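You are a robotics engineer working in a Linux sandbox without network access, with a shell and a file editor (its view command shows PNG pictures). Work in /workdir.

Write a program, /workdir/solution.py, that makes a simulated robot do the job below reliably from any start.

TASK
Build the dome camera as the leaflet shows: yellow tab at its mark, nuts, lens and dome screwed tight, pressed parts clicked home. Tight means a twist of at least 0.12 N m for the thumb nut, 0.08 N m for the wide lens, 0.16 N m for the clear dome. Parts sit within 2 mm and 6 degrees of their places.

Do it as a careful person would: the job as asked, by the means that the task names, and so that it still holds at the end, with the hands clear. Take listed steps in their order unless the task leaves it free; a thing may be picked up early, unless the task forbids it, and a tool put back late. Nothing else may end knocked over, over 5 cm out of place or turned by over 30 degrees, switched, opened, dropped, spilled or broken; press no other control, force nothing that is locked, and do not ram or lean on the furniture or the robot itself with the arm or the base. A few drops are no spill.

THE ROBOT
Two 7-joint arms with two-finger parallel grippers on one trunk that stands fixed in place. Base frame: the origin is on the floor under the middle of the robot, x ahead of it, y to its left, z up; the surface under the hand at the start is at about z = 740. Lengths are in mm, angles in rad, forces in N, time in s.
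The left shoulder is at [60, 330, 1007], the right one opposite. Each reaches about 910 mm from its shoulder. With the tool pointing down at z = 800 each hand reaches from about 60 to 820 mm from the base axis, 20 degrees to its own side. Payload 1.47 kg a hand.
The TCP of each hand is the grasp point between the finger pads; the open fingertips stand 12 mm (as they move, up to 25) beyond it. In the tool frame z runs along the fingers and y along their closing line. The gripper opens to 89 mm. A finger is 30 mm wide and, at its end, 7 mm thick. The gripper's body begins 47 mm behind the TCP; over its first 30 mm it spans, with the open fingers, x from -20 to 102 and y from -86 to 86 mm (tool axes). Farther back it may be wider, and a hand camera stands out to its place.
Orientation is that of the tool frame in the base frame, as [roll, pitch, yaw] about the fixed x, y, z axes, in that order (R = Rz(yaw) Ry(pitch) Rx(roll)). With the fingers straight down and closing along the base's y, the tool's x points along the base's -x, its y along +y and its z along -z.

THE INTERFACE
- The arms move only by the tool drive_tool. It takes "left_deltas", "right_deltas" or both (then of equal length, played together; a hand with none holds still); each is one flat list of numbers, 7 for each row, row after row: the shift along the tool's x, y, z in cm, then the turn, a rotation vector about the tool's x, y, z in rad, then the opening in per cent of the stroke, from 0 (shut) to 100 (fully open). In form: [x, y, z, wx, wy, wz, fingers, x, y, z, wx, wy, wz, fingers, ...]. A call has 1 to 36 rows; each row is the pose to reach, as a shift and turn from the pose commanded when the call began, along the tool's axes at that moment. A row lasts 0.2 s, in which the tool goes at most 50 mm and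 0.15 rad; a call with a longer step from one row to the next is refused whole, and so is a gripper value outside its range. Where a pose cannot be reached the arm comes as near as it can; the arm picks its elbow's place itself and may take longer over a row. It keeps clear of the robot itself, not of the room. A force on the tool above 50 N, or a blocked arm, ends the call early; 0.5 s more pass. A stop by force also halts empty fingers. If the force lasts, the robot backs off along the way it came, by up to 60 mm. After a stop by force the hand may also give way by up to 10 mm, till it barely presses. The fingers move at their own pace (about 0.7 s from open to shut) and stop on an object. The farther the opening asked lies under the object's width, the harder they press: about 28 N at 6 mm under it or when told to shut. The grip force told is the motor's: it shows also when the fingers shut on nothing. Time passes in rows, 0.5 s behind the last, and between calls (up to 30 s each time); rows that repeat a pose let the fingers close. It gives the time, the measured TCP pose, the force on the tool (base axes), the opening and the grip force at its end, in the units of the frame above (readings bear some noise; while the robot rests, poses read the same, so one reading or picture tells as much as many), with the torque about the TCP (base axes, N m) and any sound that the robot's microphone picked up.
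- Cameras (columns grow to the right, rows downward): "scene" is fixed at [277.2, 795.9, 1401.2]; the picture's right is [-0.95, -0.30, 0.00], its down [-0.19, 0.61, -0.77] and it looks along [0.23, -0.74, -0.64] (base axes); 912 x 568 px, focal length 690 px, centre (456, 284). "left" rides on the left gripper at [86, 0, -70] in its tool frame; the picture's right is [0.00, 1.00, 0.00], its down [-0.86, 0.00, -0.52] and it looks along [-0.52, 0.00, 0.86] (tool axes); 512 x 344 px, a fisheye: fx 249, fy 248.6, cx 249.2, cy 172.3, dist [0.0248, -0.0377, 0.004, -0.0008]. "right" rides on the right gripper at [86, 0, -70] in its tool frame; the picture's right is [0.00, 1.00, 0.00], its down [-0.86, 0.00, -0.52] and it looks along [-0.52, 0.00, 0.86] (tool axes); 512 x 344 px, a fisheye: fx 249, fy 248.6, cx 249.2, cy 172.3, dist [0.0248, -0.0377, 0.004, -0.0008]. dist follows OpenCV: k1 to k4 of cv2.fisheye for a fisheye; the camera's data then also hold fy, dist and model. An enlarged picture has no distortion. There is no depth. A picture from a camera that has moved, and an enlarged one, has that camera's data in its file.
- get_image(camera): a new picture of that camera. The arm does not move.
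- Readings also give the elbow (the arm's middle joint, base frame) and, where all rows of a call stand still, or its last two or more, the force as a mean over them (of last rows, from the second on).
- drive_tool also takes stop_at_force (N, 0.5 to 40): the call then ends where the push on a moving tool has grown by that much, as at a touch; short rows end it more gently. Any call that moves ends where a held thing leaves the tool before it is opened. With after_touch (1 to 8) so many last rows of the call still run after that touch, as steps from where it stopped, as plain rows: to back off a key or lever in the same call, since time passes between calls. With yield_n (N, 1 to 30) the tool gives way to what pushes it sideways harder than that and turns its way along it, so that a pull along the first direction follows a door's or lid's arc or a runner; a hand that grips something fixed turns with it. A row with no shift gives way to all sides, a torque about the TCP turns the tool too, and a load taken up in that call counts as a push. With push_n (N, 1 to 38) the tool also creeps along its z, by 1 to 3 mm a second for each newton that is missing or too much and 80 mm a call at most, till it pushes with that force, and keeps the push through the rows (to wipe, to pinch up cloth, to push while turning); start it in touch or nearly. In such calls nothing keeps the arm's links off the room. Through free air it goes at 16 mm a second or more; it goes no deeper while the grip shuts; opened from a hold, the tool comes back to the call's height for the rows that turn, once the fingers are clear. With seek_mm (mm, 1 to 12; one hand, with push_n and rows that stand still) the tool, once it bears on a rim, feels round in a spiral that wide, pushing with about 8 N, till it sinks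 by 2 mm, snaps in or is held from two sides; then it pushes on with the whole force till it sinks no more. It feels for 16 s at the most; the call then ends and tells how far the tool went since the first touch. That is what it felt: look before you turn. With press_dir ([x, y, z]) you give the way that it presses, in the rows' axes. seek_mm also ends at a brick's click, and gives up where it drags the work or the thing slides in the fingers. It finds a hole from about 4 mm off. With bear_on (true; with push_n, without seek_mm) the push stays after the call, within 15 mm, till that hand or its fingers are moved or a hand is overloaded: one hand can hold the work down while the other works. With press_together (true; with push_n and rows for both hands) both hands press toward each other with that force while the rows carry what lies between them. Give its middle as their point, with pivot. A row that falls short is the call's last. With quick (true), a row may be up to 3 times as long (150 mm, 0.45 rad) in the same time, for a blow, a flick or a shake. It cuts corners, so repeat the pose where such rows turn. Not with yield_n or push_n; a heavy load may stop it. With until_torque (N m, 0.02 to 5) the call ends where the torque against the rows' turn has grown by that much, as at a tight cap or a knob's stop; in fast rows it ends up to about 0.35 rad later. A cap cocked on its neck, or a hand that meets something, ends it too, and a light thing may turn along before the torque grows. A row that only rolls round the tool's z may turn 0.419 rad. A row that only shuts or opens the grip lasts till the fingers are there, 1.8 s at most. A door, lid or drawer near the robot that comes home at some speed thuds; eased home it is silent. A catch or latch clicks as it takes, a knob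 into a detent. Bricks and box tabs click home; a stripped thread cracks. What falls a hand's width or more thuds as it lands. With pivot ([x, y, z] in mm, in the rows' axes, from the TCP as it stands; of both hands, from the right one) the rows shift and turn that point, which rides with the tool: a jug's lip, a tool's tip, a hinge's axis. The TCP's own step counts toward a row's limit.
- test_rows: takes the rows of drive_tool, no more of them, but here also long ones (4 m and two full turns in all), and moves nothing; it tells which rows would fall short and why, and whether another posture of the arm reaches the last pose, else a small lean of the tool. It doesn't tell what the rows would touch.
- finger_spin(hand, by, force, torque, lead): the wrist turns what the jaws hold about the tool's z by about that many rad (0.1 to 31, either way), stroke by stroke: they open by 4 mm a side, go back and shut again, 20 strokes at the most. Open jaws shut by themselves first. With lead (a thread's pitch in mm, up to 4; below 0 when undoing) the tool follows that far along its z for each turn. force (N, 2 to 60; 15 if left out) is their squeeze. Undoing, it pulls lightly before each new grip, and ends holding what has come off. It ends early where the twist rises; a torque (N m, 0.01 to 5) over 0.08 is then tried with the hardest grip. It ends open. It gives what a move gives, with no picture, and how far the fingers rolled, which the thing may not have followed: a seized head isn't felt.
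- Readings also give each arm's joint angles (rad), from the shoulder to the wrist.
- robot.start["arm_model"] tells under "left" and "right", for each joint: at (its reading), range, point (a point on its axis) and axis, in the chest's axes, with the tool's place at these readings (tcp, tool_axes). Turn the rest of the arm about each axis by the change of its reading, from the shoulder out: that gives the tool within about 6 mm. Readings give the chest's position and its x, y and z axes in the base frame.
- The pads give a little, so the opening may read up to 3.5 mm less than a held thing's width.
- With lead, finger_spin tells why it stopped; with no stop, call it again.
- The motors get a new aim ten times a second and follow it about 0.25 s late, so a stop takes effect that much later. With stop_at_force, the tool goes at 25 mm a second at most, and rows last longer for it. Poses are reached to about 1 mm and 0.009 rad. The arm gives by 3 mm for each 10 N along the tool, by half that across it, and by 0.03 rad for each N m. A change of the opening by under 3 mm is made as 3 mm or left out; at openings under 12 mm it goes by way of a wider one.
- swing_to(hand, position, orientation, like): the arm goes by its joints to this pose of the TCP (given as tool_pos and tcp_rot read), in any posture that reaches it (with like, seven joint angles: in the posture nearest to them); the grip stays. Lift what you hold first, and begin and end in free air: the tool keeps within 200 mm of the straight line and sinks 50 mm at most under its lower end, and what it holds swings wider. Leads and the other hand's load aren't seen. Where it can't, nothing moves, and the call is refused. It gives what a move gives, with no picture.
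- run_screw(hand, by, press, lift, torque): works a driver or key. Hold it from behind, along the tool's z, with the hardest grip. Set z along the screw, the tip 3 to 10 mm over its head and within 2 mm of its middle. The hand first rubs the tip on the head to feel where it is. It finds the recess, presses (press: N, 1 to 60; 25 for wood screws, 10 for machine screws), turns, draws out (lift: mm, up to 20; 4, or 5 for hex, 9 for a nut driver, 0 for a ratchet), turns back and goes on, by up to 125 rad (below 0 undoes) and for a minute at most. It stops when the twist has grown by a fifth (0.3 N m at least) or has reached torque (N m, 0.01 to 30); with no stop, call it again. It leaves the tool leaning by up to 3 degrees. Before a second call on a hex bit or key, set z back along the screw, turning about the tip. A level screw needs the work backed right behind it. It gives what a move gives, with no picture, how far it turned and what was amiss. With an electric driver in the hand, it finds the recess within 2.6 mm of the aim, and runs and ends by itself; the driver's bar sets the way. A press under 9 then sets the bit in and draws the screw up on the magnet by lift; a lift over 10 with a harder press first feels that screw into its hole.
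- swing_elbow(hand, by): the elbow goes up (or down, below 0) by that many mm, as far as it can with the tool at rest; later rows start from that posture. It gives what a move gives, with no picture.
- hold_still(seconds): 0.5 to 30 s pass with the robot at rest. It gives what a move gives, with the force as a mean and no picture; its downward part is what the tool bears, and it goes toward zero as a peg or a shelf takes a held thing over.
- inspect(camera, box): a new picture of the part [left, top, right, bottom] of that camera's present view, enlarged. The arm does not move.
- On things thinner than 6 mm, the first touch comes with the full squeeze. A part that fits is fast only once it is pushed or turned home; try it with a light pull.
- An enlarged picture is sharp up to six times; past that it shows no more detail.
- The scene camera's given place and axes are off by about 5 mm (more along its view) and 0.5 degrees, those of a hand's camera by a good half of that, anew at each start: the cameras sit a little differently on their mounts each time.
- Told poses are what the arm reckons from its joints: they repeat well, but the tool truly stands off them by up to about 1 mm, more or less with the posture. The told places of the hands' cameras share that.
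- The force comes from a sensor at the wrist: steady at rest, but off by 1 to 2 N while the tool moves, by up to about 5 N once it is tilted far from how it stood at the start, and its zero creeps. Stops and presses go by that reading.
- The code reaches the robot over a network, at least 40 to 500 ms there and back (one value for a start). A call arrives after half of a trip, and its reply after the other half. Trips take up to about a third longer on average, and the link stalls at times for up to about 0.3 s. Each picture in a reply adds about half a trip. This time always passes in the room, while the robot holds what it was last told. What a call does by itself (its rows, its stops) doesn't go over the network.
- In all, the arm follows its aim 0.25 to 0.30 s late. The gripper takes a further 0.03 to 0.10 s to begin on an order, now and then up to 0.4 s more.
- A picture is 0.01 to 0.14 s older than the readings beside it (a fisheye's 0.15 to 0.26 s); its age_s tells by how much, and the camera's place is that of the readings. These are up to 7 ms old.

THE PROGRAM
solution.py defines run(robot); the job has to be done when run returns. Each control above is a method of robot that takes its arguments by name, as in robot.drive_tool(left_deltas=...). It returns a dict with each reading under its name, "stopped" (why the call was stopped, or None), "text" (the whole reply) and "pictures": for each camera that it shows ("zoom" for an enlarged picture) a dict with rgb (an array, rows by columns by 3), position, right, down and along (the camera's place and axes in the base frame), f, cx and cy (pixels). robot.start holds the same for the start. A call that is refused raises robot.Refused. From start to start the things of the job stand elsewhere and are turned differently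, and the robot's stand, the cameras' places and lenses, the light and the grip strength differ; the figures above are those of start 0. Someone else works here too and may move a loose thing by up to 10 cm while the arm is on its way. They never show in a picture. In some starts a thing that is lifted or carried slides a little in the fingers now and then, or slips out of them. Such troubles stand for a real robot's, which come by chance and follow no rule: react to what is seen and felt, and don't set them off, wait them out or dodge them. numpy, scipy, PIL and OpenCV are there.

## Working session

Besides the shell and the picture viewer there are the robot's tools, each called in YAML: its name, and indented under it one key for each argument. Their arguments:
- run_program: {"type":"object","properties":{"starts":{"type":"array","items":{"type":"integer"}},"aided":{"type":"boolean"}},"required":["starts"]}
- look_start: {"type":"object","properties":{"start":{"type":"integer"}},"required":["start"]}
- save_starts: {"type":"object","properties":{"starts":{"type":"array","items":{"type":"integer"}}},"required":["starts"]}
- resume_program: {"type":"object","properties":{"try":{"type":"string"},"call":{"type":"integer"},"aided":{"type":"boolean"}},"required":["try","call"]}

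Start 0 reads:
clock: 0.0
left_tool_pos: [373.5, 273.3, 1084.4]
left_tcp_rot: [-3.14, 0.002, 3.142]
left_ft_force: [0.0, 0.0, 0.0]
left_torque: [0.0, 0.0, 0.0]
left_finger_gap: 88.7
left_gripper_force: 0.0
left_joint angles: [0.911, -0.649, -0.508, 2.19, -0.298, 1.538, -2.637]
left_elbow: [-6.0, 457.2, 1267.9]
right_tool_pos: [446.6, -122.8, 1048.7]
right_tcp_rot: [-3.142, 0.002, -3.142]
right_ft_force: [0.0, 0.0, 0.0]
right_torque: [0.0, 0.0, 0.0]
right_finger_gap: 88.7
right_gripper_force: 0.1
right_joint angles: [0.749, -0.143, -0.237, 1.958, -0.035, 1.323, -2.62]
right_elbow: [75.2, -332.9, 1303.8]
chest position: [-0.0, -0.0, 1007.0]
chest axes: [[1.0, 0.0, 0.0], [0.0, 1.0, 0.0], [0.0, 0.0, 1.0]]
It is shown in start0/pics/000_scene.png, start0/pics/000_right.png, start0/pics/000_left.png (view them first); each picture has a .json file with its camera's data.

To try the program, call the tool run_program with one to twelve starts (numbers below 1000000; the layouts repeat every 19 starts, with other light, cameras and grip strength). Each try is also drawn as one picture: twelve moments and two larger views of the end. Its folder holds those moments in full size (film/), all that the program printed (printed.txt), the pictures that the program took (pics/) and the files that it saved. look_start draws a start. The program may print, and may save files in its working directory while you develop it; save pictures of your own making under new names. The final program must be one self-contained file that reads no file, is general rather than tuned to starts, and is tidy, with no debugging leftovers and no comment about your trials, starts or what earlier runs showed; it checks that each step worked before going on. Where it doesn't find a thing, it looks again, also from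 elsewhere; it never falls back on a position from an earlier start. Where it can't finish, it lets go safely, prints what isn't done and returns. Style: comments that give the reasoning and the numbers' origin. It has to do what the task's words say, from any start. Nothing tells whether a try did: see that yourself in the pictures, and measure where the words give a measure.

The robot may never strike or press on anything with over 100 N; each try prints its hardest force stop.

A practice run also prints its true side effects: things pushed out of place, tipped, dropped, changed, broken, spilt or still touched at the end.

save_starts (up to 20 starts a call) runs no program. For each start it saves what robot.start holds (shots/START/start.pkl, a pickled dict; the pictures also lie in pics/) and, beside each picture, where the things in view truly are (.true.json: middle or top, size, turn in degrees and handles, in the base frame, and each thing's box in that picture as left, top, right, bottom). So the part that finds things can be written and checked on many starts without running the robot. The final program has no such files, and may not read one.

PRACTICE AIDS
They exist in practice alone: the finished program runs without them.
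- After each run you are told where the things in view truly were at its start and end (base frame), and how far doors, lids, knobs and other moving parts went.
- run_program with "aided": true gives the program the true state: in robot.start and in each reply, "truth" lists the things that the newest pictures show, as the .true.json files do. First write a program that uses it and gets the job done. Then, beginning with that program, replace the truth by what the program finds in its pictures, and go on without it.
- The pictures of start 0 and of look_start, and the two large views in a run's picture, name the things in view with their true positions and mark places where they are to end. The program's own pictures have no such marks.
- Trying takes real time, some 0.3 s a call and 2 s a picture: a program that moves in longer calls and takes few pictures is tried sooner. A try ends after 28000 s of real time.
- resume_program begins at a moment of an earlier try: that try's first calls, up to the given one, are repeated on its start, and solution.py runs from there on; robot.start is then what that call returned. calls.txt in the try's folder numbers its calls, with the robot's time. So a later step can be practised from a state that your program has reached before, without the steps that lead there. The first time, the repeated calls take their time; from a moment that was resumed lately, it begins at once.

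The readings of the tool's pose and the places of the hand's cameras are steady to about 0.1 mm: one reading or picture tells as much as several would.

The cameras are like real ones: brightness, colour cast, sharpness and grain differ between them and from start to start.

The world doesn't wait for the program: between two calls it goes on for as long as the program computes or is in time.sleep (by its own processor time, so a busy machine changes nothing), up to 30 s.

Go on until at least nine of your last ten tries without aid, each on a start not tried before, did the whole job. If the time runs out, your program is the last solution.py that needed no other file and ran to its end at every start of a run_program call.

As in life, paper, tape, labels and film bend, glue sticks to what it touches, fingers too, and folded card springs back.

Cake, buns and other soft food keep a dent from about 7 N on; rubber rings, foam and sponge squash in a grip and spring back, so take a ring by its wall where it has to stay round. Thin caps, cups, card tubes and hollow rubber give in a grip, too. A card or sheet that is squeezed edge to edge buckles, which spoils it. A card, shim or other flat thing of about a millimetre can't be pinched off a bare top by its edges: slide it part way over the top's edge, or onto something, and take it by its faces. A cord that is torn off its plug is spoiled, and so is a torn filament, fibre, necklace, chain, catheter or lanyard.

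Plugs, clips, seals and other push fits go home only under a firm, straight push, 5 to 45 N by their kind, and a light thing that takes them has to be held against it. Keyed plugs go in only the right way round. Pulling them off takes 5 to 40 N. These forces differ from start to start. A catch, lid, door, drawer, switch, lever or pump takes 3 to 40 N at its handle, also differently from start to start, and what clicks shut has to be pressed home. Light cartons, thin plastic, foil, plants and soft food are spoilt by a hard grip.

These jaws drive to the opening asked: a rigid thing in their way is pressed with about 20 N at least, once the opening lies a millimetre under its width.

```bash
cd /workdir; ls -laR . | head -50; for f in start0/pics/*.json; do echo $f; cat $f; echo; done
```

```text
.:
total 16
drwxr-xr-x  4 agent agent 4096 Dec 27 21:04 .
drwxr-xr-x 22 root  root  4096 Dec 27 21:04 ..
drwxr-xr-x  2 agent agent 4096 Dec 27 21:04 pics
drwxr-xr-x  3 agent agent 4096 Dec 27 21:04 start0

./pics:
total 8
drwxr-xr-x 2 agent agent 4096 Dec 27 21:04 .
drwxr-xr-x 4 agent agent 4096 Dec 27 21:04 ..

./start0:
total 12
drwxr-xr-x 3 agent agent 4096 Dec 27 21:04 .
drwxr-xr-x 4 agent agent 4096 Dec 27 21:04 ..
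drwxr-xr-x 2 agent agent 4096 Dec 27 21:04 pics

./start0/pics:
total 1188
drwxr-xr-x 2 agent agent   4096 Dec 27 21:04 .
drwxr-xr-x 3 agent agent   4096 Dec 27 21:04 ..
-rw-r--r-- 1 agent agent    270 Jan  1  1970 000_left.json
-rw-r--r-- 1 agent agent 235468 Jan  1  1970 000_left.png
-rw-r--r-- 1 agent agent    272 Jan  1  1970 000_right.json
-rw-r--r-- 1 agent agent 247609 Jan  1  1970 000_right.png
-rw-r--r-- 1 agent agent    196 Jan  1  1970 000_scene.json
-rw-r--r-- 1 agent agent 705374 Jan  1  1970 000_scene.png
start0/pics/000_left.json
{"position": [287.6, 274.3, 1154.7], "right": [-0.0013, 1.0, -0.002], "down": [0.8556, 0.0021, 0.5177], "along": [0.5177, -0.0011, -0.8556], "f": 249.0, "cx": 249.2, "cy": 172.3, "fy": 248.6, "dist": [0.0248, -0.0377, 0.004, -0.0008], "model": "fisheye", "age_s": 0.181}
start0/pics/000_right.json
{"position": [359.3, -122.4, 1118.8], "right": [-0.0011, 1.0, -0.0013], "down": [0.8557, 0.0016, 0.5174], "along": [0.5174, -0.0005, -0.8557], "f": 249.0, "cx": 249.2, "cy": 172.3, "fy": 248.6, "dist": [0.0248, -0.0377, 0.004, -0.0008], "model": "fisheye", "age_s": 0.185}
start0/pics/000_scene.json
{"position": [277.2, 795.9, 1401.2], "right": [-0.9532, -0.3022, 0.0], "down": [-0.1921, 0.6058, -0.7721], "along": [0.2334, -0.736, -0.6355], "f": 690.5, "cx": 456.0, "cy": 284.0, "age_s": 0.067}
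```

View /workdir/start0/pics/000_scene.png

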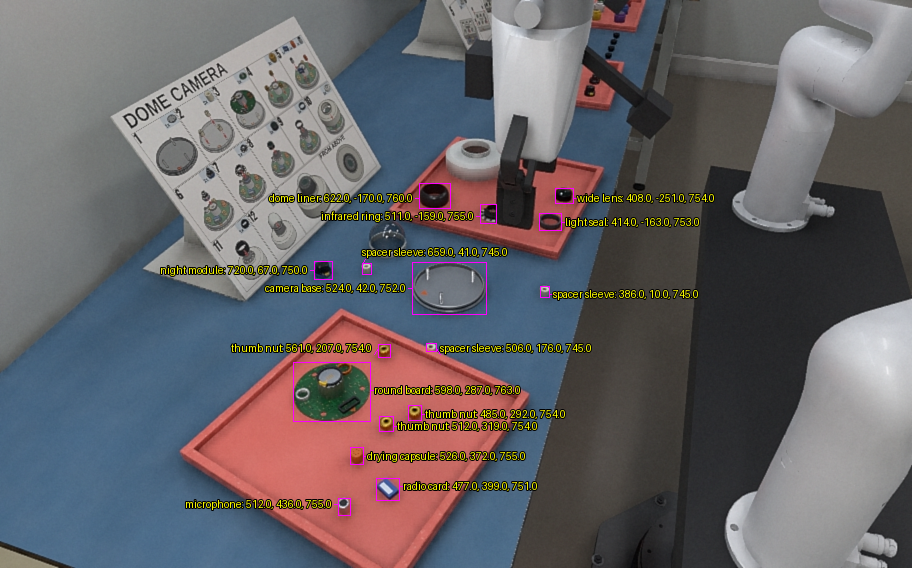

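View /workdir/start0/pics/000_right.png

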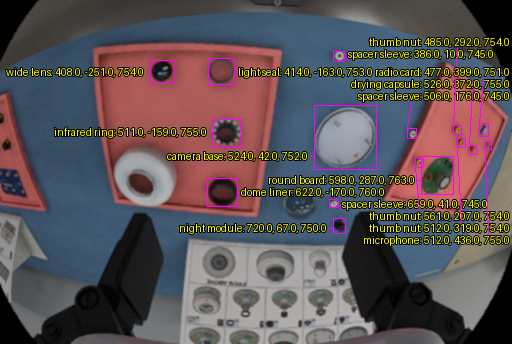

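View /workdir/start0/pics/000_left.png

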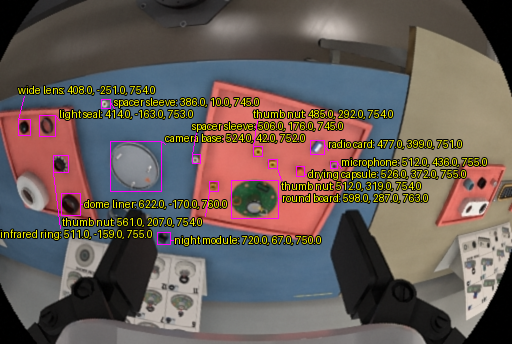

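save_starts:
  starts: [0,1,2,3,4,5,6,7,8,9,10,11,12,13,14,15,16,17,18]

```text
shots/0: start.pkl, pics/000_scene.true.json, pics/000_right.true.json, pics/000_left.true.json
shots/1: start.pkl, pics/000_scene.true.json, pics/000_right.true.json, pics/000_left.true.json
shots/2: start.pkl, pics/000_scene.true.json, pics/000_right.true.json, pics/000_left.true.json
shots/3: start.pkl, pics/000_scene.true.json, pics/000_right.true.json, pics/000_left.true.json
shots/4: start.pkl, pics/000_scene.true.json, pics/000_right.true.json, pics/000_left.true.json
shots/5: start.pkl, pics/000_scene.true.json, pics/000_right.true.json, pics/000_left.true.json
shots/6: start.pkl, pics/000_scene.true.json, pics/000_right.true.json, pics/000_left.true.json
shots/7: start.pkl, pics/000_scene.true.json, pics/000_right.true.json, pics/000_left.true.json
shots/8: start.pkl, pics/000_scene.true.json, pics/000_right.true.json, pics/000_left.true.json
shots/9: start.pkl, pics/000_scene.true.json, pics/000_right.true.json, pics/000_left.true.json
shots/10: start.pkl, pics/000_scene.true.json, pics/000_right.true.json, pics/000_left.true.json
shots/11: start.pkl, pics/000_scene.true.json, pics/000_right.true.json, pics/000_left.true.json
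shots/12: start.pkl, pics/000_scene.true.json, pics/000_right.true.json, pics/000_left.true.json
shots/13: start.pkl, pics/000_scene.true.json, pics/000_right.true.json, pics/000_left.true.json
shots/14: start.pkl, pics/000_scene.true.json, pics/000_right.true.json, pics/000_left.true.json
shots/15: start.pkl, pics/000_scene.true.json, pics/000_right.true.json, pics/000_left.true.json
shots/16: start.pkl, pics/000_scene.true.json, pics/000_right.true.json, pics/000_left.true.json
shots/17: start.pkl, pics/000_scene.true.json, pics/000_right.true.json, pics/000_left.true.json
shots/18: start.pkl, pics/000_scene.true.json, pics/000_right.true.json, pics/000_left.true.json
```

```bash
cd /workdir; nproc; free -g; python3 -c "import cv2, scipy, numpy, PIL, sys; print(cv2.__version__, scipy.__version__, numpy.__version__, PIL.__version__, sys.version)"; pip list 2>/dev/null | head -80; which gcc g++ cc
```

```text
2
               total        used        free      shared  buff/cache   available
Mem:               3           0           3           0           0           3
Swap:              0           0           0
4.12.0 1.16.1 2.3.5 12.3.0 3.13.15 (main, Aug  5 2026, 12:25:43) [GCC 15.3.0]which: no gcc in (/usr/local/sbin:/usr/local/bin:/usr/sbin:/usr/bin:/sbin:/bin)
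which: no g++ in (/usr/local/sbin:/usr/local/bin:/usr/sbin:/usr/bin:/sbin:/bin)
which: no cc in (/usr/local/sbin:/usr/local/bin:/usr/sbin:/usr/bin:/sbin:/bin)
```

```bash
cd /workdir; ls -R shots/0; cat shots/0/pics/000_scene.true.json; echo; python3 -c "
import pickle
s=pickle.load(open('shots/0/start.pkl','rb'))
for k,v in s.items():
    if k=='pictures':
        for c,p in v.items(): print(c,{a:(b.shape if hasattr(b,'shape') and b.ndim>1 else b) for a,b in p.items()})
    else: print(k,repr(v))
"; ls $(python3 -c "import site;print(site.getsitepackages()[0])")
```

```text
shots/0:
pics
start.pkl

shots/0/pics:
000_left.json
000_left.png
000_left.true.json
000_right.json
000_right.png
000_right.true.json
000_scene.json
000_scene.png
000_scene.true.json
{"time_s": 0.0, "things": [{"name": "camera base", "centre": [524.0, 42.0, 752.0], "size": [112.0, 112.0, 25.0], "yaw": 129.0, "tilt": 0, "foot_top_z": [740.0, 765.0], "box": [412, 262, 486, 314]}, {"name": "spacer sleeve", "centre": [506.0, 176.0, 745.0], "size": [13.0, 13.0, 11.0], "yaw": 43.0, "tilt": 0, "foot_top_z": [740.0, 751.0], "box": [426, 343, 436, 351]}, {"name": "spacer sleeve", "centre": [659.0, 41.0, 745.0], "size": [13.0, 13.0, 11.0], "yaw": -25.0, "tilt": 0, "foot_top_z": [740.0, 751.0], "box": [362, 263, 371, 274]}, {"name": "spacer sleeve", "centre": [386.0, 10.0, 745.0], "size": [13.0, 13.0, 11.0], "yaw": 13.0, "tilt": 0, "foot_top_z": [740.0, 751.0], "box": [540, 286, 549, 297]}, {"name": "round board", "centre": [598.0, 287.0, 763.0], "size": [96.0, 96.0, 30.0], "yaw": -118.0, "tilt": 0, "foot_top_z": [748.0, 778.0], "box": [293, 362, 370, 421]}, {"name": "drying capsule", "centre": [526.0, 372.0, 755.0], "size": [14.0, 14.0, 14.0], "yaw": -29.0, "tilt": 0, "foot_top_z": [748.0, 762.0], "box": [350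, 447, 363, 464]}, {"name": "light seal", "centre": [414.0, -163.0, 753.0], "size": [37.0, 37.0, 10.0], "yaw": 93.0, "tilt": 0, "foot_top_z": [748.0, 758.0], "box": [539, 213, 561, 230]}, {"name": "dome liner", "centre": [622.0, -170.0, 760.0], "size": [53.0, 53.0, 24.0], "yaw": 62.0, "tilt": 0, "foot_top_z": [748.0, 772.0], "box": [419, 183, 450, 208]}, {"name": "thumb nut", "centre": [561.0, 207.0, 754.0], "size": [15.0, 15.0, 12.0], "yaw": -130.0, "tilt": 0, "foot_top_z": [748.0, 760.0], "box": [378, 344, 390, 357]}, {"name": "thumb nut", "centre": [485.0, 292.0, 754.0], "size": [15.0, 15.0, 12.0], "yaw": -104.0, "tilt": 0, "foot_top_z": [748.0, 760.0], "box": [408, 405, 421, 420]}, {"name": "thumb nut", "centre": [512.0, 319.0, 754.0], "size": [15.0, 15.0, 12.0], "yaw": 47.0, "tilt": 0, "foot_top_z": [748.0, 760.0], "box": [379, 416, 393, 431]}, {"name": "microphone", "centre": [512.0, 436.0, 755.0], "size": [12.0, 12.0, 14.0], "yaw": 136.0, "tilt": 0, "foot_top_z": [748.0, 762.0], "box": [338, 498, 350, 515]}, {"name": "radio card", "centre": [477.0, 399.0, 751.0], "size": [22.0, 7.0, 14.0], "yaw": 153.0, "tilt": 90, "foot_top_z": [748.0, 755.0], "box": [376, 478, 399, 500]}, {"name": "night module", "centre": [720.0, 67.0, 750.0], "size": [25.0, 25.0, 20.0], "yaw": -51.0, "tilt": 0, "foot_top_z": [740.0, 760.0], "box": [314, 261, 332, 279]}, {"name": "infrared ring", "centre": [511.0, -159.0, 755.0], "size": [45.0, 45.0, 15.0], "yaw": 153.0, "tilt": 0, "foot_top_z": [748.0, 763.0], "box": [480, 204, 496, 223]}, {"name": "wide lens", "centre": [408.0, -251.0, 754.0], "size": [30.0, 30.0, 13.0], "yaw": -1.0, "tilt": 0, "foot_top_z": [748.0, 761.0], "box": [555, 188, 573, 203]}]}
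stopped None
text 'clock: 0.0\nleft_tool_pos: [373.5, 273.3, 1084.4]\nleft_tcp_rot: [-3.14, 0.002, 3.142]\nleft_ft_force: [0.0, 0.0, 0.0]\nleft_torque: [0.0, 0.0, 0.0]\nleft_finger_gap: 88.7\nleft_gripper_force: 0.0\nleft_joint angles: [0.911, -0.649, -0.508, 2.19, -0.298, 1.538, -2.637]\nleft_elbow: [-6.0, 457.2, 1267.9]\nright_tool_pos: [446.6, -122.8, 1048.7]\nright_tcp_rot: [-3.142, 0.002, -3.142]\nright_ft_force: [0.0, 0.0, 0.0]\nright_torque: [0.0, 0.0, 0.0]\nright_finger_gap: 88.7\nright_gripper_force: 0.1\nright_joint angles: [0.749, -0.143, -0.237, 1.958, -0.035, 1.323, -2.62]\nright_elbow: [75.2, -332.9, 1303.8]\nchest position: [-0.0, -0.0, 1007.0]\nchest axes: [[1.0, 0.0, 0.0], [0.0, 1.0, 0.0], [0.0, 0.0, 1.0]]'
clock 0.0
left_tool_pos [373.5, 273.3, 1084.4]
left_tcp_rot [-3.14, 0.002, 3.142]
left_ft_force [0.0, 0.0, 0.0]
left_torque [0.0, 0.0, 0.0]
left_finger_gap 88.7
left_gripper_force 0.0
left_joint angles [0.911, -0.649, -0.508, 2.19, -0.298, 1.538, -2.637]
left_elbow [-6.0, 457.2, 1267.9]
right_tool_pos [446.6, -122.8, 1048.7]
right_tcp_rot [-3.142, 0.002, -3.142]
right_ft_force [0.0, 0.0, 0.0]
right_torque [0.0, 0.0, 0.0]
right_finger_gap 88.7
right_gripper_force 0.1
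right_joint angles [0.749, -0.143, -0.237, 1.958, -0.035, 1.323, -2.62]
right_elbow [75.2, -332.9, 1303.8]
chest position [-0.0, -0.0, 1007.0]
chest axes [[1.0, 0.0, 0.0], [0.0, 1.0, 0.0], [0.0, 0.0, 1.0]]
scene {'position': array([ 277.2,  795.9, 1401.2]), 'right': array([-0.9532, -0.3022,  0.    ]), 'down': array([-0.1921,  0.6058, -0.7721]), 'along': array([ 0.2334, -0.736 , -0.6355]), 'f': 690.5, 'cx': 456.0, 'cy': 284.0, 'age_s': 0.067, 'rgb': (568, 912, 3)}
right {'position': array([ 359.3, -122.4, 1118.8]), 'right': array([-0.0011,  1.    , -0.0013]), 'down': array([0.8557, 0.0016, 0.5174]), 'along': array([ 5.174e-01, -5.000e-04, -8.557e-01]), 'f': 249.0, 'cx': 249.2, 'cy': 172.3, 'fy': 248.6, 'dist': array([ 0.0248, -0.0377,  0.004 , -0.0008]), 'model': 'fisheye', 'age_s': 0.185, 'rgb': (344, 512, 3)}
left {'position': array([ 287.6,  274.3, 1154.7]), 'right': array([-0.0013,  1.    , -0.002 ]), 'down': array([0.8556, 0.0021, 0.5177]), 'along': array([ 0.5177, -0.0011, -0.8556]), 'f': 249.0, 'cx': 249.2, 'cy': 172.3, 'fy': 248.6, 'dist': array([ 0.0248, -0.0377,  0.004 , -0.0008]), 'model': 'fisheye', 'age_s': 0.181, 'rgb': (344, 512, 3)}
arm_model {'left': {'at': [0.91036, -0.64996, -0.50719, 2.19074, -0.29775, 1.53729, -2.63772], 'range': [[-3.05433, 3.05433], [-2.02458, 2.05949], [-3.05433, 3.05433], [-0.05236, 3.15905], [-3.05433, 3.05433], [-1.65806, 3.10669], [-3.05433, 3.05433]], 'point': [[60.0, 330.0, 0.0], [60.0, 330.0, 0.0], [-48.8, 470.0, 233.3], [-6.2, 456.8, 261.0], [306.7, 310.4, 324.1], [306.7, 310.4, 324.1], [373.3, 273.6, 227.2]], 'axis': [[0.0, 0.0, -1.0], [0.7897, 0.6135, 0.0], [0.3712, -0.4779, -0.7961], [0.4531, 0.8416, -0.2939], [-0.8753, 0.4825, 0.032], [0.4827, 0.8758, -0.0007], [-0.001, 0.0014, 1.0]], 'slides': [False, False, False, False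, False, False, False], 'tcp': [373.5, 273.3, 77.4], 'tool_axes': [[-1.0, -0.0002, -0.001], [-0.0002, 1.0, -0.0014], [0.001, -0.0014, -1.0]]}, 'right': {'at': [0.7484, -0.14347, -0.23719, 1.95826, -0.03578, 1.32261, -2.61939], 'range': [[-3.05433, 3.05433], [-2.02458, 2.05949], [-3.05433, 3.05433], [-0.05236, 3.15905], [-3.05433, 3.05433], [-1.65806, 3.10669], [-3.05433, 3.05433]], 'point': [[60.0, -330.0, 0.0], [60.0, -330.0, 0.0], [29.3, -358.5, 290.0], [74.7, -333.2, 297.3], [380.3, -160.4, 288.4], [380.3, -160.4, 288.4], [446.3, -122.6, 191.4]], 'axis': [[0.0, 0.0, 1.0], [-0.6805, 0.7328, 0.0], [-0.1048, -0.0973, 0.9897], [-0.491, 0.8705, 0.0336], [0.8403, 0.4835, -0.2452], [-0.4989, 0.8666, -0.0011], [0.0009, -0.0007, -1.0]], 'slides': [False, False, False, False, False, False, False], 'tcp': [446.4, -122.7, 41.6], 'tool_axes': [[-1.0, -0.0001, -0.0009], [-0.0001, 1.0, -0.0007], [0.0009, -0.0007, -1.0]]}}
OpenGL
PIL
__pycache__
absl
absl_py-2.2.2.dist-info
etils
etils-1.12.0.dist-info
fsspec
fsspec-2024.12.0.dist-info
glfw
glfw-2.10.0.dist-info
importlib_resources
importlib_resources-6.4.4.dist-info
mujoco
mujoco-3.10.0.dist-info
mujoco.libs
numpy
numpy-2.3.5.dist-info
numpy.libs
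pillow-12.3.0.dist-info
pillow.libs
pyopengl-3.1.10.dist-info
scipy
scipy-1.16.1.dist-info
scipy.libs
typing_extensions-4.15.0.dist-info
typing_extensions.py
zipp
zipp-3.21.0.dist-info
```

View /workdir/tmp/ov0.png

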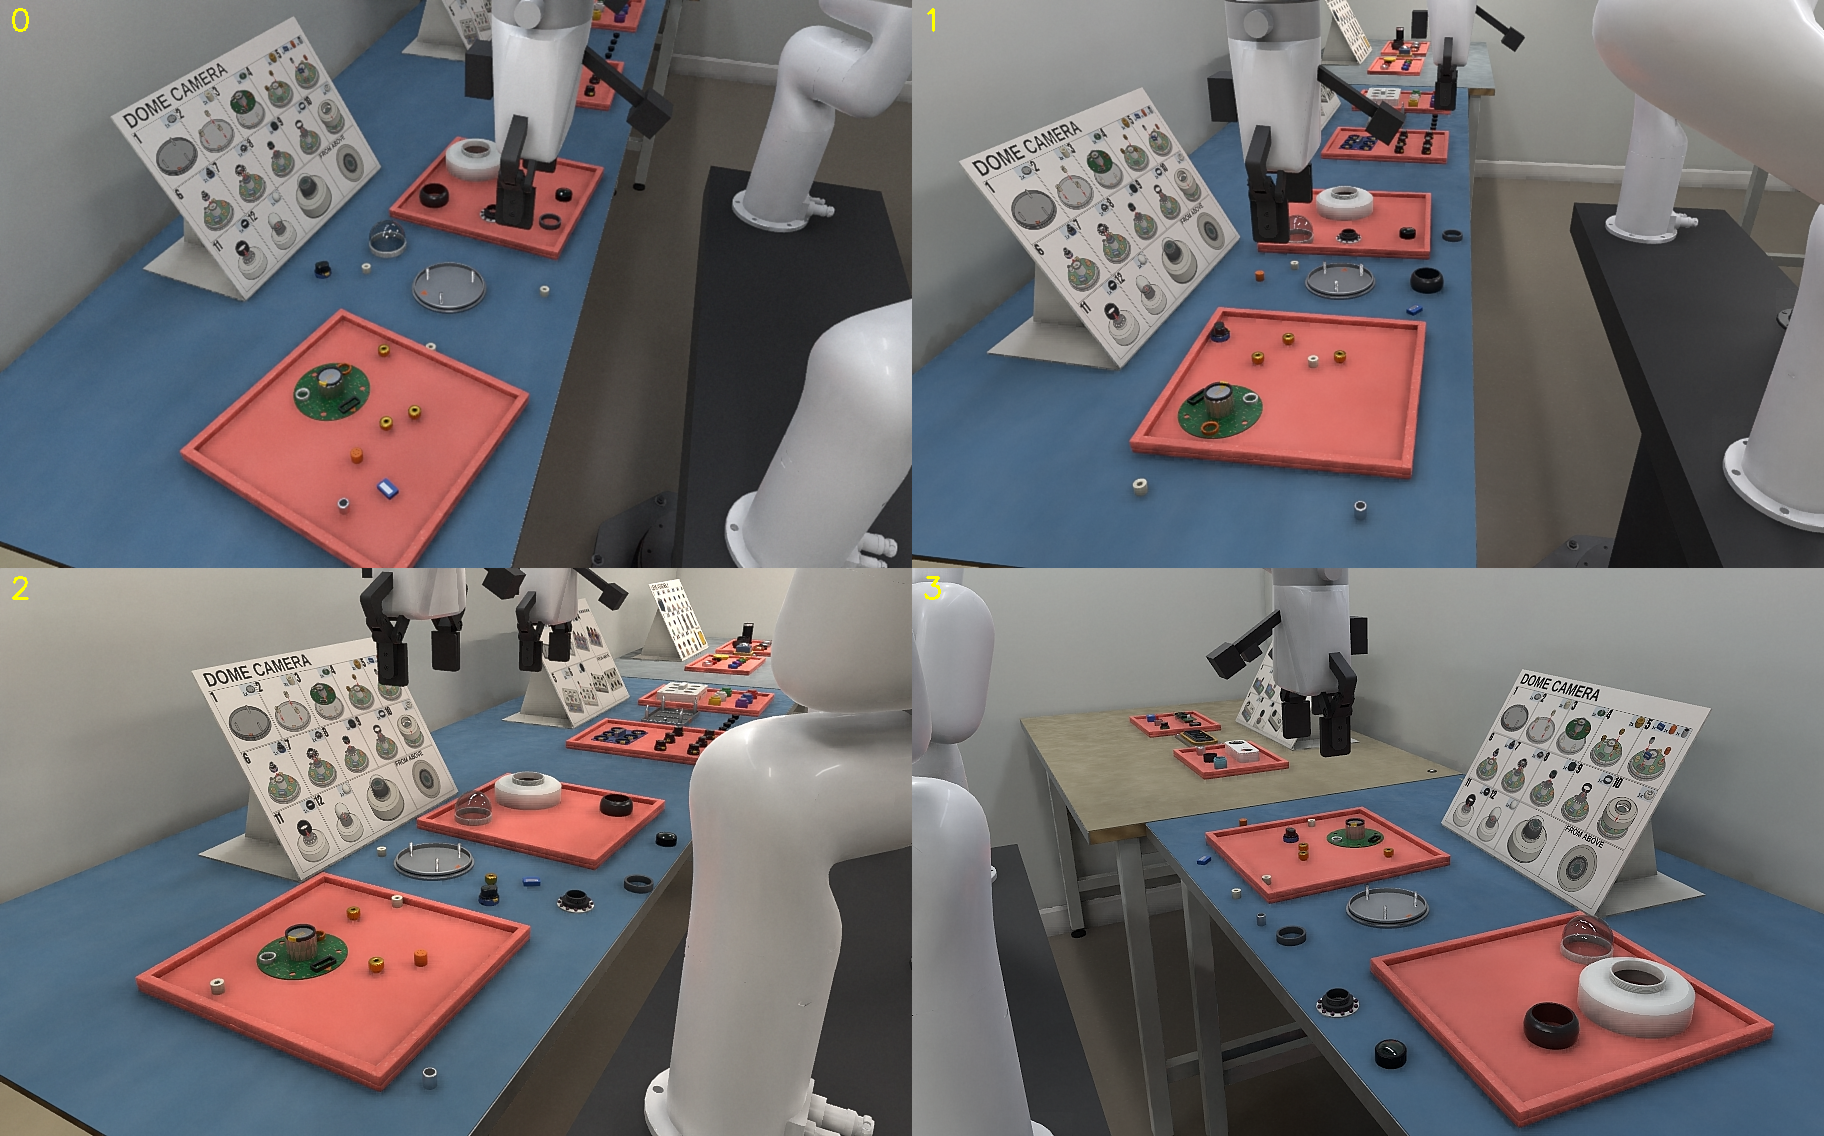

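View /workdir/tmp/ov1.png

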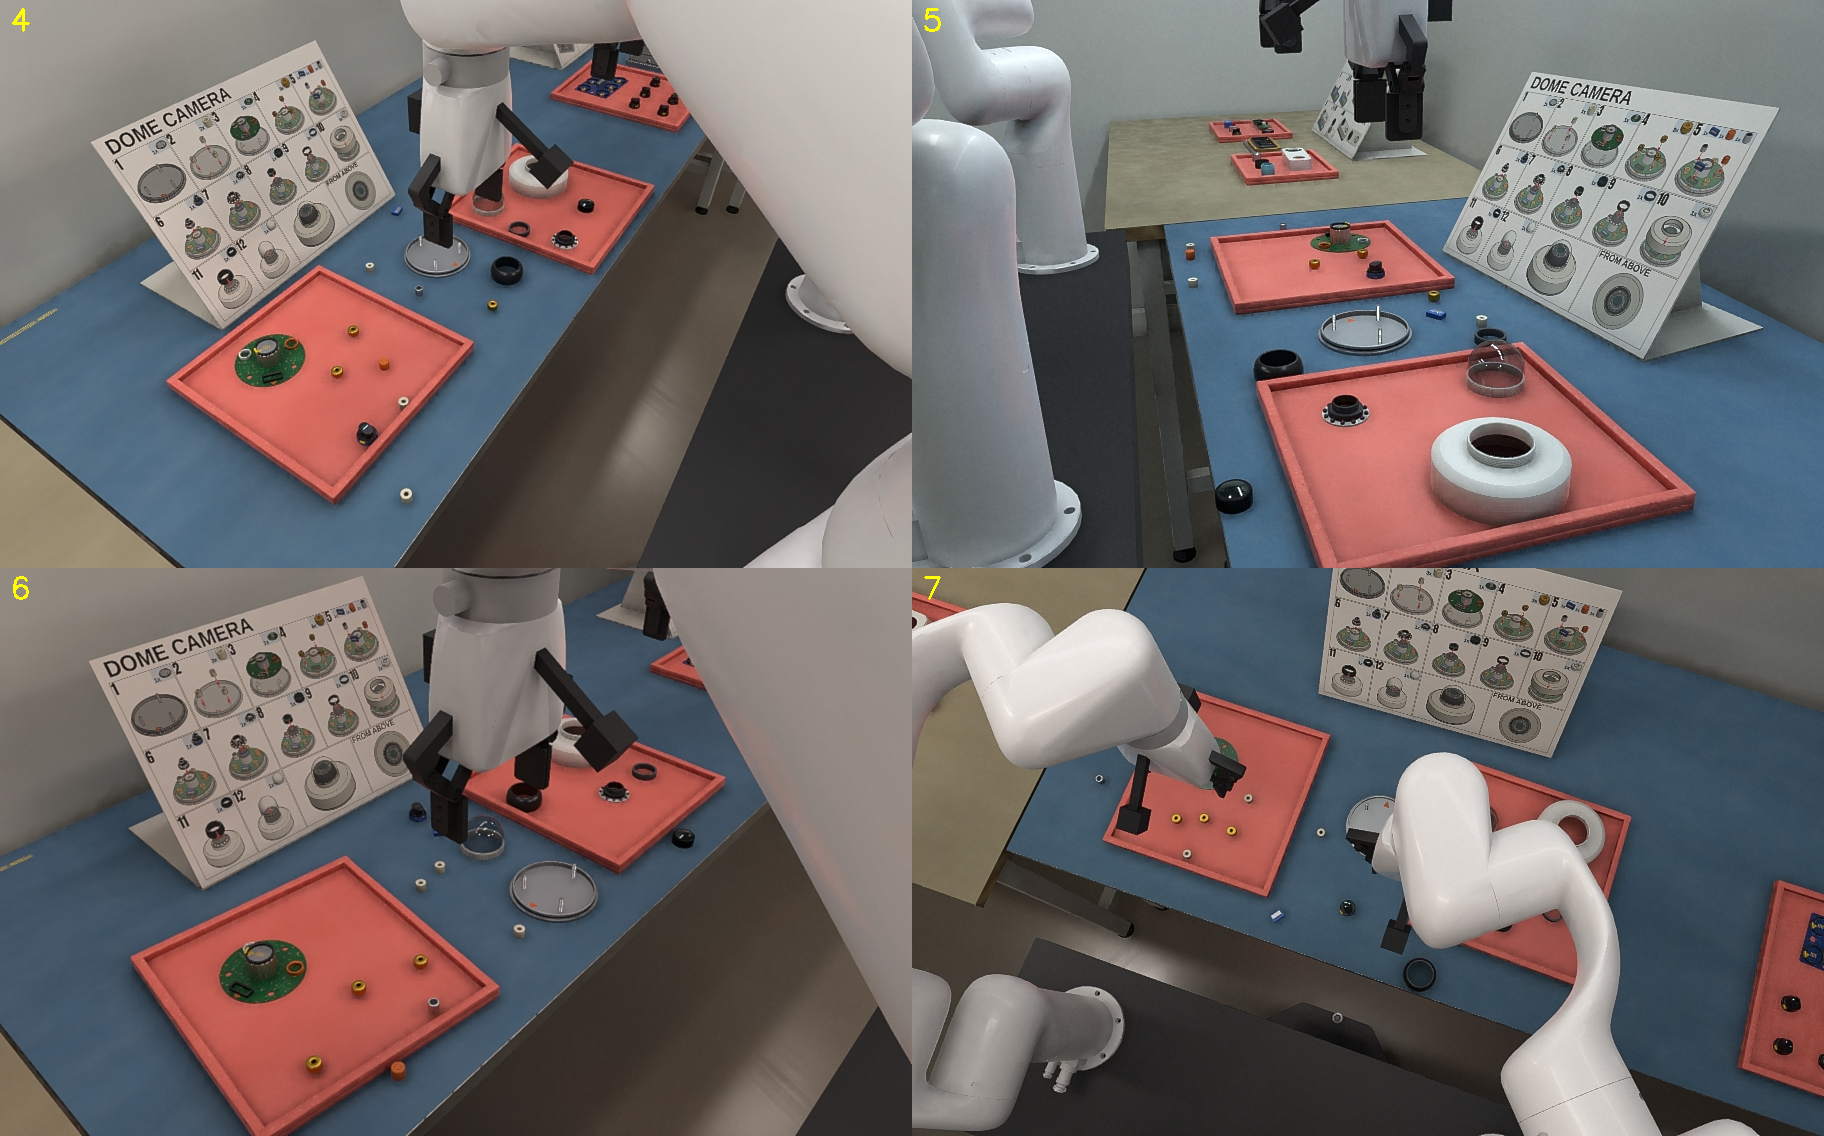

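```bash
cd /workdir; python3 -c "
import json,glob,collections
D=collections.defaultdict(list)
for i in range(19):
    seen={}
    for c in ['scene','left','right']:
        for t in json.load(open(f'shots/{i}/pics/000_{c}.true.json'))['things']:
            seen[(t['name'],tuple(t['centre']))]=t
    for t in seen.values(): D[t['name']].append((i,t))
for n,l in D.items():
    print(n,len(l),set(tuple(t['size']) for i,t in l),set(t['tilt'] for i,t in l), set(tuple(t['foot_top_z']) for i,t in l), set(k for i,t in l for k in t))
    print('   ',' '.join(f\"{i}:{t['centre'][0]:.0f},{t['centre'][1]:.0f}\" for i,t in l))
"
cat > solution.py <<'EOF'
import numpy as np
from scipy.spatial.transform import Rotation as Rot
from PIL import Image

def run(robot):
    r = robot.inspect(camera="scene", box=[100, 10, 390, 305])
    print(r["text"])
    print({k: (v.shape if hasattr(v,'shape') and v.ndim>1 else v) for k,v in r["pictures"]["zoom"].items()})
    print(r.keys())
    r = robot.inspect(camera="right", box=[170, 230, 370, 344])
    print(r["text"])
    print({k: (v.shape if hasattr(v,'shape') and v.ndim>1 else v) for k,v in r["pictures"]["zoom"].items()})
    r = robot.drive_tool(right_deltas=[0,3,0,0,-0.1,0,100, 0,6,0,0,-0.2,0,100, 0,6,0,0,-0.3,0,100,0,6,0,0,-0.4,0,100])
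    print(r["text"]); print(r["pictures"].keys())
    print([m for m in dir(robot) if not m.startswith('_')])
EOF
```

```text
camera base 19 {(112.0, 112.0, 25.0)} {0} {(740.0, 765.0)} {'size', 'yaw', 'centre', 'tilt', 'box', 'name', 'foot_top_z'}
    0:524,42 1:586,-43 2:517,21 3:577,-60 4:632,-99 5:433,-72 6:534,-89 7:518,4 8:626,67 9:506,-92 10:551,21 11:511,86 12:603,25 13:553,-65 14:661,-18 15:593,-78 16:590,-86 17:520,-7 18:573,-20
spacer sleeve 57 {(13.0, 13.0, 11.0)} {0} {(748.0, 759.0), (740.0, 751.0)} {'size', 'yaw', 'centre', 'tilt', 'box', 'name', 'foot_top_z'}
    0:506,176 0:659,41 0:386,10 1:709,426 1:670,-84 1:580,199 2:598,31 2:480,163 2:530,402 3:413,79 3:461,87 3:624,291 4:413,284 4:490,185 4:704,-9 5:576,-89 5:261,314 5:251,156 6:518,0 6:663,19 6:671,-24 7:475,91 7:367,284 7:489,225 8:470,444 8:581,290 8:659,216 9:326,-123 9:548,317 9:418,203 10:630,123 10:421,126 10:420,61 11:305,269 11:423,130 11:432,551 12:469,-1 12:467,267 12:598,312 13:585,297 13:368,407 13:355,-87 14:371,351 14:449,321 14:468,-9 15:660,76 15:463,-60 15:324,-41 16:609,137 16:454,22 16:704,214 17:420,322 17:665,157 17:496,179 18:476,245 18:454,307 18:378,109
round board 19 {(96.0, 96.0, 30.0)} {0} {(748.0, 778.0)} {'size', 'yaw', 'centre', 'tilt', 'box', 'name', 'foot_top_z'}
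    0:598,287 1:667,303 2:503,309 3:662,199 4:692,223 5:490,256 6:687,245 7:529,312 8:672,385 9:559,159 10:539,406 11:549,360 12:767,242 13:506,283 14:618,309 15:553,235 16:508,146 17:540,334 18:593,349
drying capsule 19 {(14.0, 14.0, 14.0)} {0} {(740.0, 754.0), (748.0, 762.0)} {'size', 'yaw', 'centre', 'tilt', 'box', 'name', 'foot_top_z'}
    0:526,372 1:715,-36 2:384,261 3:525,367 4:551,147 5:257,274 6:480,237 7:656,455 8:807,284 9:410,249 10:398,236 11:441,304 12:579,246 13:422,284 14:503,246 15:474,104 16:550,403 17:667,219 18:502,144
light seal 19 {(37.0, 37.0, 10.0)} {0} {(748.0, 758.0), (740.0, 750.0)} {'size', 'yaw', 'centre', 'tilt', 'box', 'name', 'foot_top_z'}
    0:414,-163 1:411,-247 2:247,-44 3:430,-76 4:545,-224 5:567,-133 6:595,-400 7:475,-307 8:446,22 9:322,-478 10:305,-174 11:326,-202 12:544,-425 13:304,-345 14:481,-391 15:379,-171 16:429,-128 17:484,-341 18:374,-131
dome liner 19 {(53.0, 53.0, 24.0)} {0} {(740.0, 764.0), (748.0, 772.0)} {'size', 'yaw', 'centre', 'tilt', 'box', 'name', 'foot_top_z'}
    0:622,-170 1:449,-50 2:359,-284 3:565,-399 4:510,-120 5:315,-146 6:681,-213 7:307,-135 8:512,-226 9:524,-302 10:492,-163 11:522,-84 12:535,-90 13:395,-364 14:491,-175 15:402,-29 16:602,-255 17:515,-188 18:503,-181
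thumb nut 57 {(15.0, 15.0, 12.0)} {0} {(748.0, 760.0), (740.0, 752.0)} {'size', 'yaw', 'centre', 'tilt', 'box', 'name', 'foot_top_z'}
    0:561,207 0:485,292 0:512,319 1:623,153 1:548,185 1:651,202 2:418,38 2:507,215 2:417,294 3:668,97 3:546,149 3:561,183 4:490,-40 4:627,122 4:595,193 5:550,3 5:424,153 5:503,176 6:562,121 6:584,194 6:541,291 7:427,230 7:433,281 7:417,324 8:607,258 8:541,330 8:534,450 9:527,13 9:444,103 9:429,162 10:492,235 10:496,297 10:431,344 11:519,175 11:415,267 11:428,372 12:674,169 12:657,200 12:634,303 13:470,48 13:409,218 13:425,255 14:439,66 14:527,173 14:512,289 15:454,-102 15:524,146 15:449,212 16:661,-2 16:654,195 16:566,224 17:485,85 17:535,167 17:436,281 18:478,10 18:578,176 18:614,242
microphone 19 {(12.0, 12.0, 14.0)} {0} {(740.0, 754.0), (748.0, 762.0)} {'size', 'yaw', 'centre', 'tilt', 'box', 'name', 'foot_top_z'}
    0:512,436 1:488,428 2:282,406 3:412,-19 4:602,-5 5:420,370 6:507,158 7:440,476 8:502,250 9:388,-73 10:375,454 11:311,435 12:576,203 13:414,58 14:518,131 15:307,229 16:713,26 17:286,300 18:412,47
radio card 19 {(22.0, 7.0, 14.0)} {90} {(740.0, 747.0), (748.0, 755.0)} {'size', 'yaw', 'centre', 'tilt', 'box', 'name', 'foot_top_z'}
    0:477,399 1:462,33 2:371,14 3:413,232 4:766,-164 5:533,-47 6:727,-86 7:321,111 8:413,390 9:607,13 10:357,90 11:490,446 12:542,366 13:357,49 14:511,-19 15:425,298 16:455,-24 17:400,214 18:477,-39
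night module 19 {(25.0, 25.0, 20.0)} {0} {(748.0, 768.0), (740.0, 760.0)} {'size', 'yaw', 'centre', 'tilt', 'box', 'name', 'foot_top_z'}
    0:720,67 1:718,152 2:396,86 3:563,239 4:499,248 5:498,95 6:778,-91 7:370,7 8:699,273 9:659,-104 10:531,214 11:488,232 12:472,223 13:444,175 14:677,184 15:600,131 16:715,112 17:622,-91 18:674,43
infrared ring 19 {(45.0, 45.0, 15.0)} {0} {(748.0, 763.0), (740.0, 755.0)} {'size', 'yaw', 'centre', 'tilt', 'box', 'name', 'foot_top_z'}
    0:511,-159 1:597,-200 2:299,42 3:412,-242 4:467,-244 5:359,-253 6:598,-322 7:457,-159 8:471,100 9:333,-319 10:433,6 11:345,89 12:464,-153 13:316,-196 14:398,-415 15:409,-321 16:704,-113 17:351,-65 18:376,-58
wide lens 19 {(30.0, 30.0, 13.0)} {0} {(740.0, 753.0), (748.0, 761.0)} {'size', 'yaw', 'centre', 'tilt', 'box', 'name', 'foot_top_z'}
    0:408,-251 1:492,-225 2:256,-210 3:415,-349 4:477,-353 5:240,-345 6:468,-296 7:428,-235 8:509,-139 9:398,-420 10:378,-210 11:387,-139 12:566,-318 13:403,-295 14:492,-316 15:330,-291 16:448,-349 17:332,-186 18:365,-272
```

run_program:
  starts: [0]
  aided: true

```text
start 0: the program ran to its end; ended at 2 s after 3 calls; force stops 0; side effects: none; picture: runs/002_start0/film.png
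truly, at the start (base frame, mm): camera base middle [524.0, 42.0, 752.0], turned 129.0 degrees; spacer sleeve middle [506.0, 176.0, 745.0], turned 43.0 degrees; spacer sleeve middle [659.0, 41.0, 745.0], turned -25.0 degrees; spacer sleeve middle [386.0, 10.0, 745.0], turned 13.0 degrees; round board middle [598.0, 287.0, 763.0], turned -118.0 degrees; drying capsule middle [526.0, 372.0, 755.0], turned -29.0 degrees; light seal middle [414.0, -163.0, 753.0], turned 93.0 degrees; dome liner middle [622.0, -170.0, 760.0], turned 62.0 degrees; thumb nut middle [561.0, 207.0, 754.0], turned -130.0 degrees; thumb nut middle [485.0, 292.0, 754.0], turned -104.0 degrees; thumb nut middle [512.0, 319.0, 754.0], turned 47.0 degrees; microphone middle [512.0, 436.0, 755.0], turned 136.0 degrees; radio card middle [477.0, 399.0, 751.0], turned 153.0 degrees; night module middle [720.0, 67.0, 750.0], turned -51.0 degrees; infrared ring middle [511.0, -159.0, 755.0], turned 153.0 degrees; wide lens middle [408.0, -251.0, 754.0], turned -1.0 degrees
truly, at the end (base frame, mm): camera base middle [524.0, 42.0, 752.0], turned 129.0 degrees; spacer sleeve middle [506.0, 176.0, 745.0], turned 43.0 degrees; spacer sleeve middle [659.0, 41.0, 745.0], turned -25.0 degrees; spacer sleeve middle [386.0, 10.0, 745.0], turned 13.0 degrees; round board middle [598.0, 287.0, 763.0], turned -118.0 degrees; drying capsule middle [526.0, 372.0, 755.0], turned -29.0 degrees; light seal middle [414.0, -163.0, 753.0], turned 93.0 degrees; dome liner middle [622.0, -170.0, 760.0], turned 62.0 degrees; thumb nut middle [561.0, 207.0, 754.0], turned -130.0 degrees; thumb nut middle [485.0, 292.0, 754.0], turned -104.0 degrees; thumb nut middle [512.0, 319.0, 754.0], turned 47.0 degrees; microphone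 middle [512.0, 436.0, 755.0], turned 136.0 degrees; radio card middle [477.0, 399.0, 751.0], turned 153.0 degrees; night module middle [720.0, 67.0, 750.0], turned -51.0 degrees; infrared ring middle [511.0, -159.0, 755.0], turned 153.0 degrees; wide lens middle [408.0, -251.0, 754.0], turned -1.0 degrees
1.93 times; it has an f, cx and cy of its own
{'position': array([ 277.2,  795.9, 1401.2]), 'right': array([-0.9532, -0.3022,  0.    ]), 'down': array([-0.1921,  0.6058, -0.7721]), 'along': array([ 0.2334, -0.736 , -0.6355]), 'f': 1329.5, 'cx': 862.3, 'cy': 527.6, 'age_s': 0.097, 'rgb': (568, 912, 3)}
dict_keys(['stopped', 'text', '1.93 times; it has an f, cx and cy of its own', 'truth', 'pictures'])
1.97 times; it has an f, cx and cy of its own
{'position': array([ 359.4, -122.5, 1118.9]), 'right': array([-0.0011,  1.    , -0.0013]), 'down': array([0.8556, 0.0017, 0.5176]), 'along': array([ 5.176e-01, -5.000e-04, -8.556e-01]), 'f': 490.8, 'cx': 194.5, 'cy': -28.3, 'age_s': 0.203, 'rgb': (512, 512, 3)}
clock: 1.7
left_tool_pos: [373.4, 273.3, 1084.5]
left_tcp_rot: [-3.14, 0.0, 3.142]
left_ft_force: [-0.1, 0.0, -0.1]
left_torque: [0.01, -0.01, 0.0]
left_finger_gap: 88.7
left_gripper_force: 0.1
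left_joint angles: [0.911, -0.649, -0.508, 2.19, -0.297, 1.538, -2.637]
left_elbow: [-6.0, 457.2, 1267.9]
right_tool_pos: [445.9, -62.8, 1048.5]
right_tcp_rot: [3.14, 0.403, 3.14]
right_ft_force: [0.0, 0.3, -0.5]
right_torque: [-0.06, -0.05, -0.01]
right_finger_gap: 88.7
right_gripper_force: 0.1
right_joint angles: [0.782, -0.267, -0.066, 2.194, -0.346, 0.932, -2.257]
right_elbow: [42.9, -351.0, 1303.1]
right joints allow a turn about the tool's z of: [6.283, -0.873]
chest position: [-0.0, -0.0, 1007.0]
chest axes: [[1.0, 0.0, 0.0], [0.0, 1.0, 0.0], [0.0, 0.0, 1.0]]
dict_keys([])
['Refused', 'start']
```

```bash
cd /workdir; ls -R runs/; cat runs/002_start0/calls.txt
```

```text
runs/:
002_start0

runs/002_start0:
calls.txt
film
film.png
pics
printed.txt
solution.py

runs/002_start0/film:
00_0s.png
01_0s.png
02_0s.png
03_0s.png
04_0s.png
05_0s.png
06_2s.png
07_2s.png
08_2s.png
09_2s.png
10_2s.png
11_2s.png

runs/002_start0/pics:
000_left.json
000_left.png
000_right.json
000_right.png
000_scene.json
000_scene.png
001_zoom.json
001_zoom.png
002_zoom.json
002_zoom.png
1 0.1 s inspect
2 0.2 s inspect
3 1.7 s drive_tool
```

```bash
cd /workdir; python3 -c "
import pickle, numpy as np
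s=pickle.load(open('shots/0/start.pkl','rb'))
p=s['pictures']['scene']
def ray(u,v): return p['along']+p['right']*(u-p['cx'])/p['f']+p['down']*(v-p['cy'])/p['f']
for u,v,z in [(247,299,740),(381,166,740),(111,116,950),(295,17,950),(111,116,980),(295,17,980)]:
    d=ray(u,v); print(p['position']+d*(z-p['position'][2])/d[2])
"
```

```text
[802.02686002 155.88839808 740.        ]
[ 762.72059613 -263.35013975  740.        ]
[1039.59747823   57.68442255  950.        ]
[ 986.82356052 -408.98770249  950.        ]
[988.90615654 106.76790509 980.        ]
[ 939.64114294 -328.87548822  980.        ]
```

View /workdir/runs/002_start0/pics/001_zoom.png

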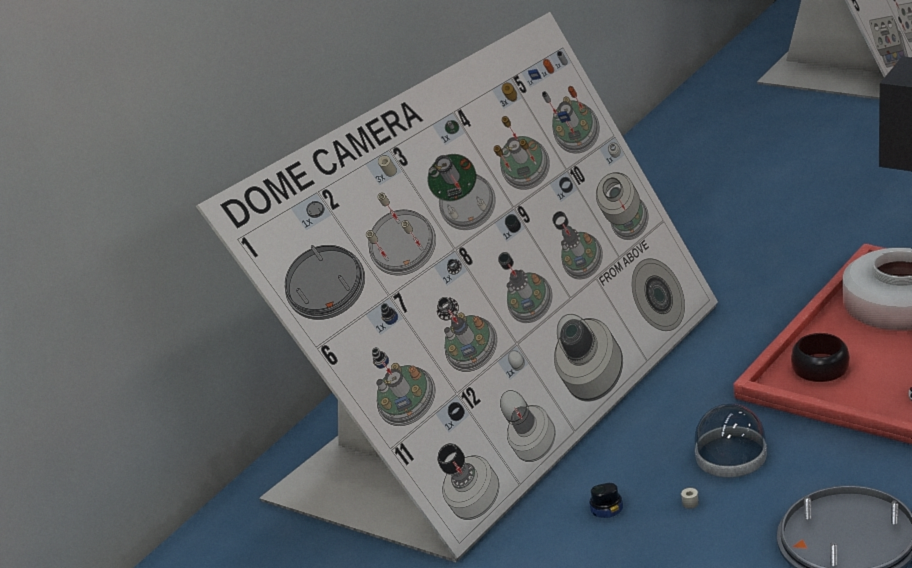

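```bash
cd /workdir; cat > dev.py <<'EOF'
import numpy as np, cv2, math, time
from scipy.spatial.transform import Rotation as Rot
from PIL import Image
np.set_printoptions(precision=2, suppress=True, linewidth=150)
DOWN = np.diag([-1.,1.,-1.])
CAMP = np.array([86.,0,-70])
def Rz(a): return Rot.from_euler('z',a).as_matrix()
def Ry(a): return Rot.from_euler('y',a).as_matrix()
def Rx(a): return Rot.from_euler('x',a).as_matrix()
def project(p, X):
    X=np.atleast_2d(X)-p['position']
    x,y,z=X@p['right'],X@p['down'],X@p['along']
    if p.get('model')=='fisheye':
        r=np.hypot(x,y); th=np.arctan2(r,z); k=p['dist']
        td=th*(1+k[0]*th**2+k[1]*th**4+k[2]*th**6+k[3]*th**8)
        s=td/np.maximum(r,1e-9)
        return np.stack([p['cx']+p['f']*x*s,p['cy']+p['fy']*y*s],1)
    return np.stack([p['cx']+p['f']*x/z,p['cy']+p['f']*y/z],1)
class Arm:
    def __init__(s, robot, name):
        s.r=robot; s.n=name; s.last=robot.start
        s.p,s.R=s.meas(); s.g=100*robot.start[name+'_finger_gap']/88.7; s.g=min(s.g,100)
    def meas(s):
        return np.array(s.last[s.n+'_tool_pos']), Rot.from_euler('xyz',s.last[s.n+'_tcp_rot']).as_matrix()
    def go(s,p=None,R=None,g=None,step=40,hold=0,**kw):
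        p=s.p if p is None else np.array(p,float); R=s.R if R is None else R
        g=s.g if g is None else g
        d=s.R.T@(p-s.p); w=Rot.from_matrix(s.R.T@R).as_rotvec()
        n=max(1,int(math.ceil(max(np.linalg.norm(d)/step,np.linalg.norm(w)/0.14))))
        rows=[]
        for i in list(range(1,n+1))+[n]*hold:
            rows+=list(d*i/n/10)+list(w*i/n)+[g]
        s.last=s.r.drive_tool(**{s.n+'_deltas':[float(x) for x in rows]},**kw)
        s.p,s.R,s.g=p,R,g
        if s.last['stopped']:
            print('stopped',s.last['stopped']); s.p,s.R=s.meas()
        return s.last
    def zoom(s,X,rad):
        pic=s.r.get_image(camera=s.n)['pictures'][s.n]
        c=project(pic,X)[0]; h=rad*pic['f']/np.linalg.norm(np.array(X)-pic['position'])
        return s.r.inspect(camera=s.n,box=[int(c[0]-h),int(c[1]-h),int(c[0]+h),int(c[1]+h)])
EOF
cat > mk.sh <<'EOF'
#!/bin/sh
cat "$@" > /workdir/solution.py
EOF
chmod +x mk.sh
cat > e1.py <<'EOF'
def run(robot):
    a=Arm(robot,'right')
    R=Rz(-0.09)@Ry(-0.25)@DOWN
    a.go(np.array([640,-40,1060])-R@CAMP,R)
    print(a.last['text'])
    r=robot.get_image(camera='right')
    print(r['text'])
    for v in range(0,260,60):
        for u in range(70,400,70):
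            robot.inspect(camera='right',box=[u,v,u+85,v+85])
EOF
./mk.sh dev.py e1.py
```

```text
(no output)
```

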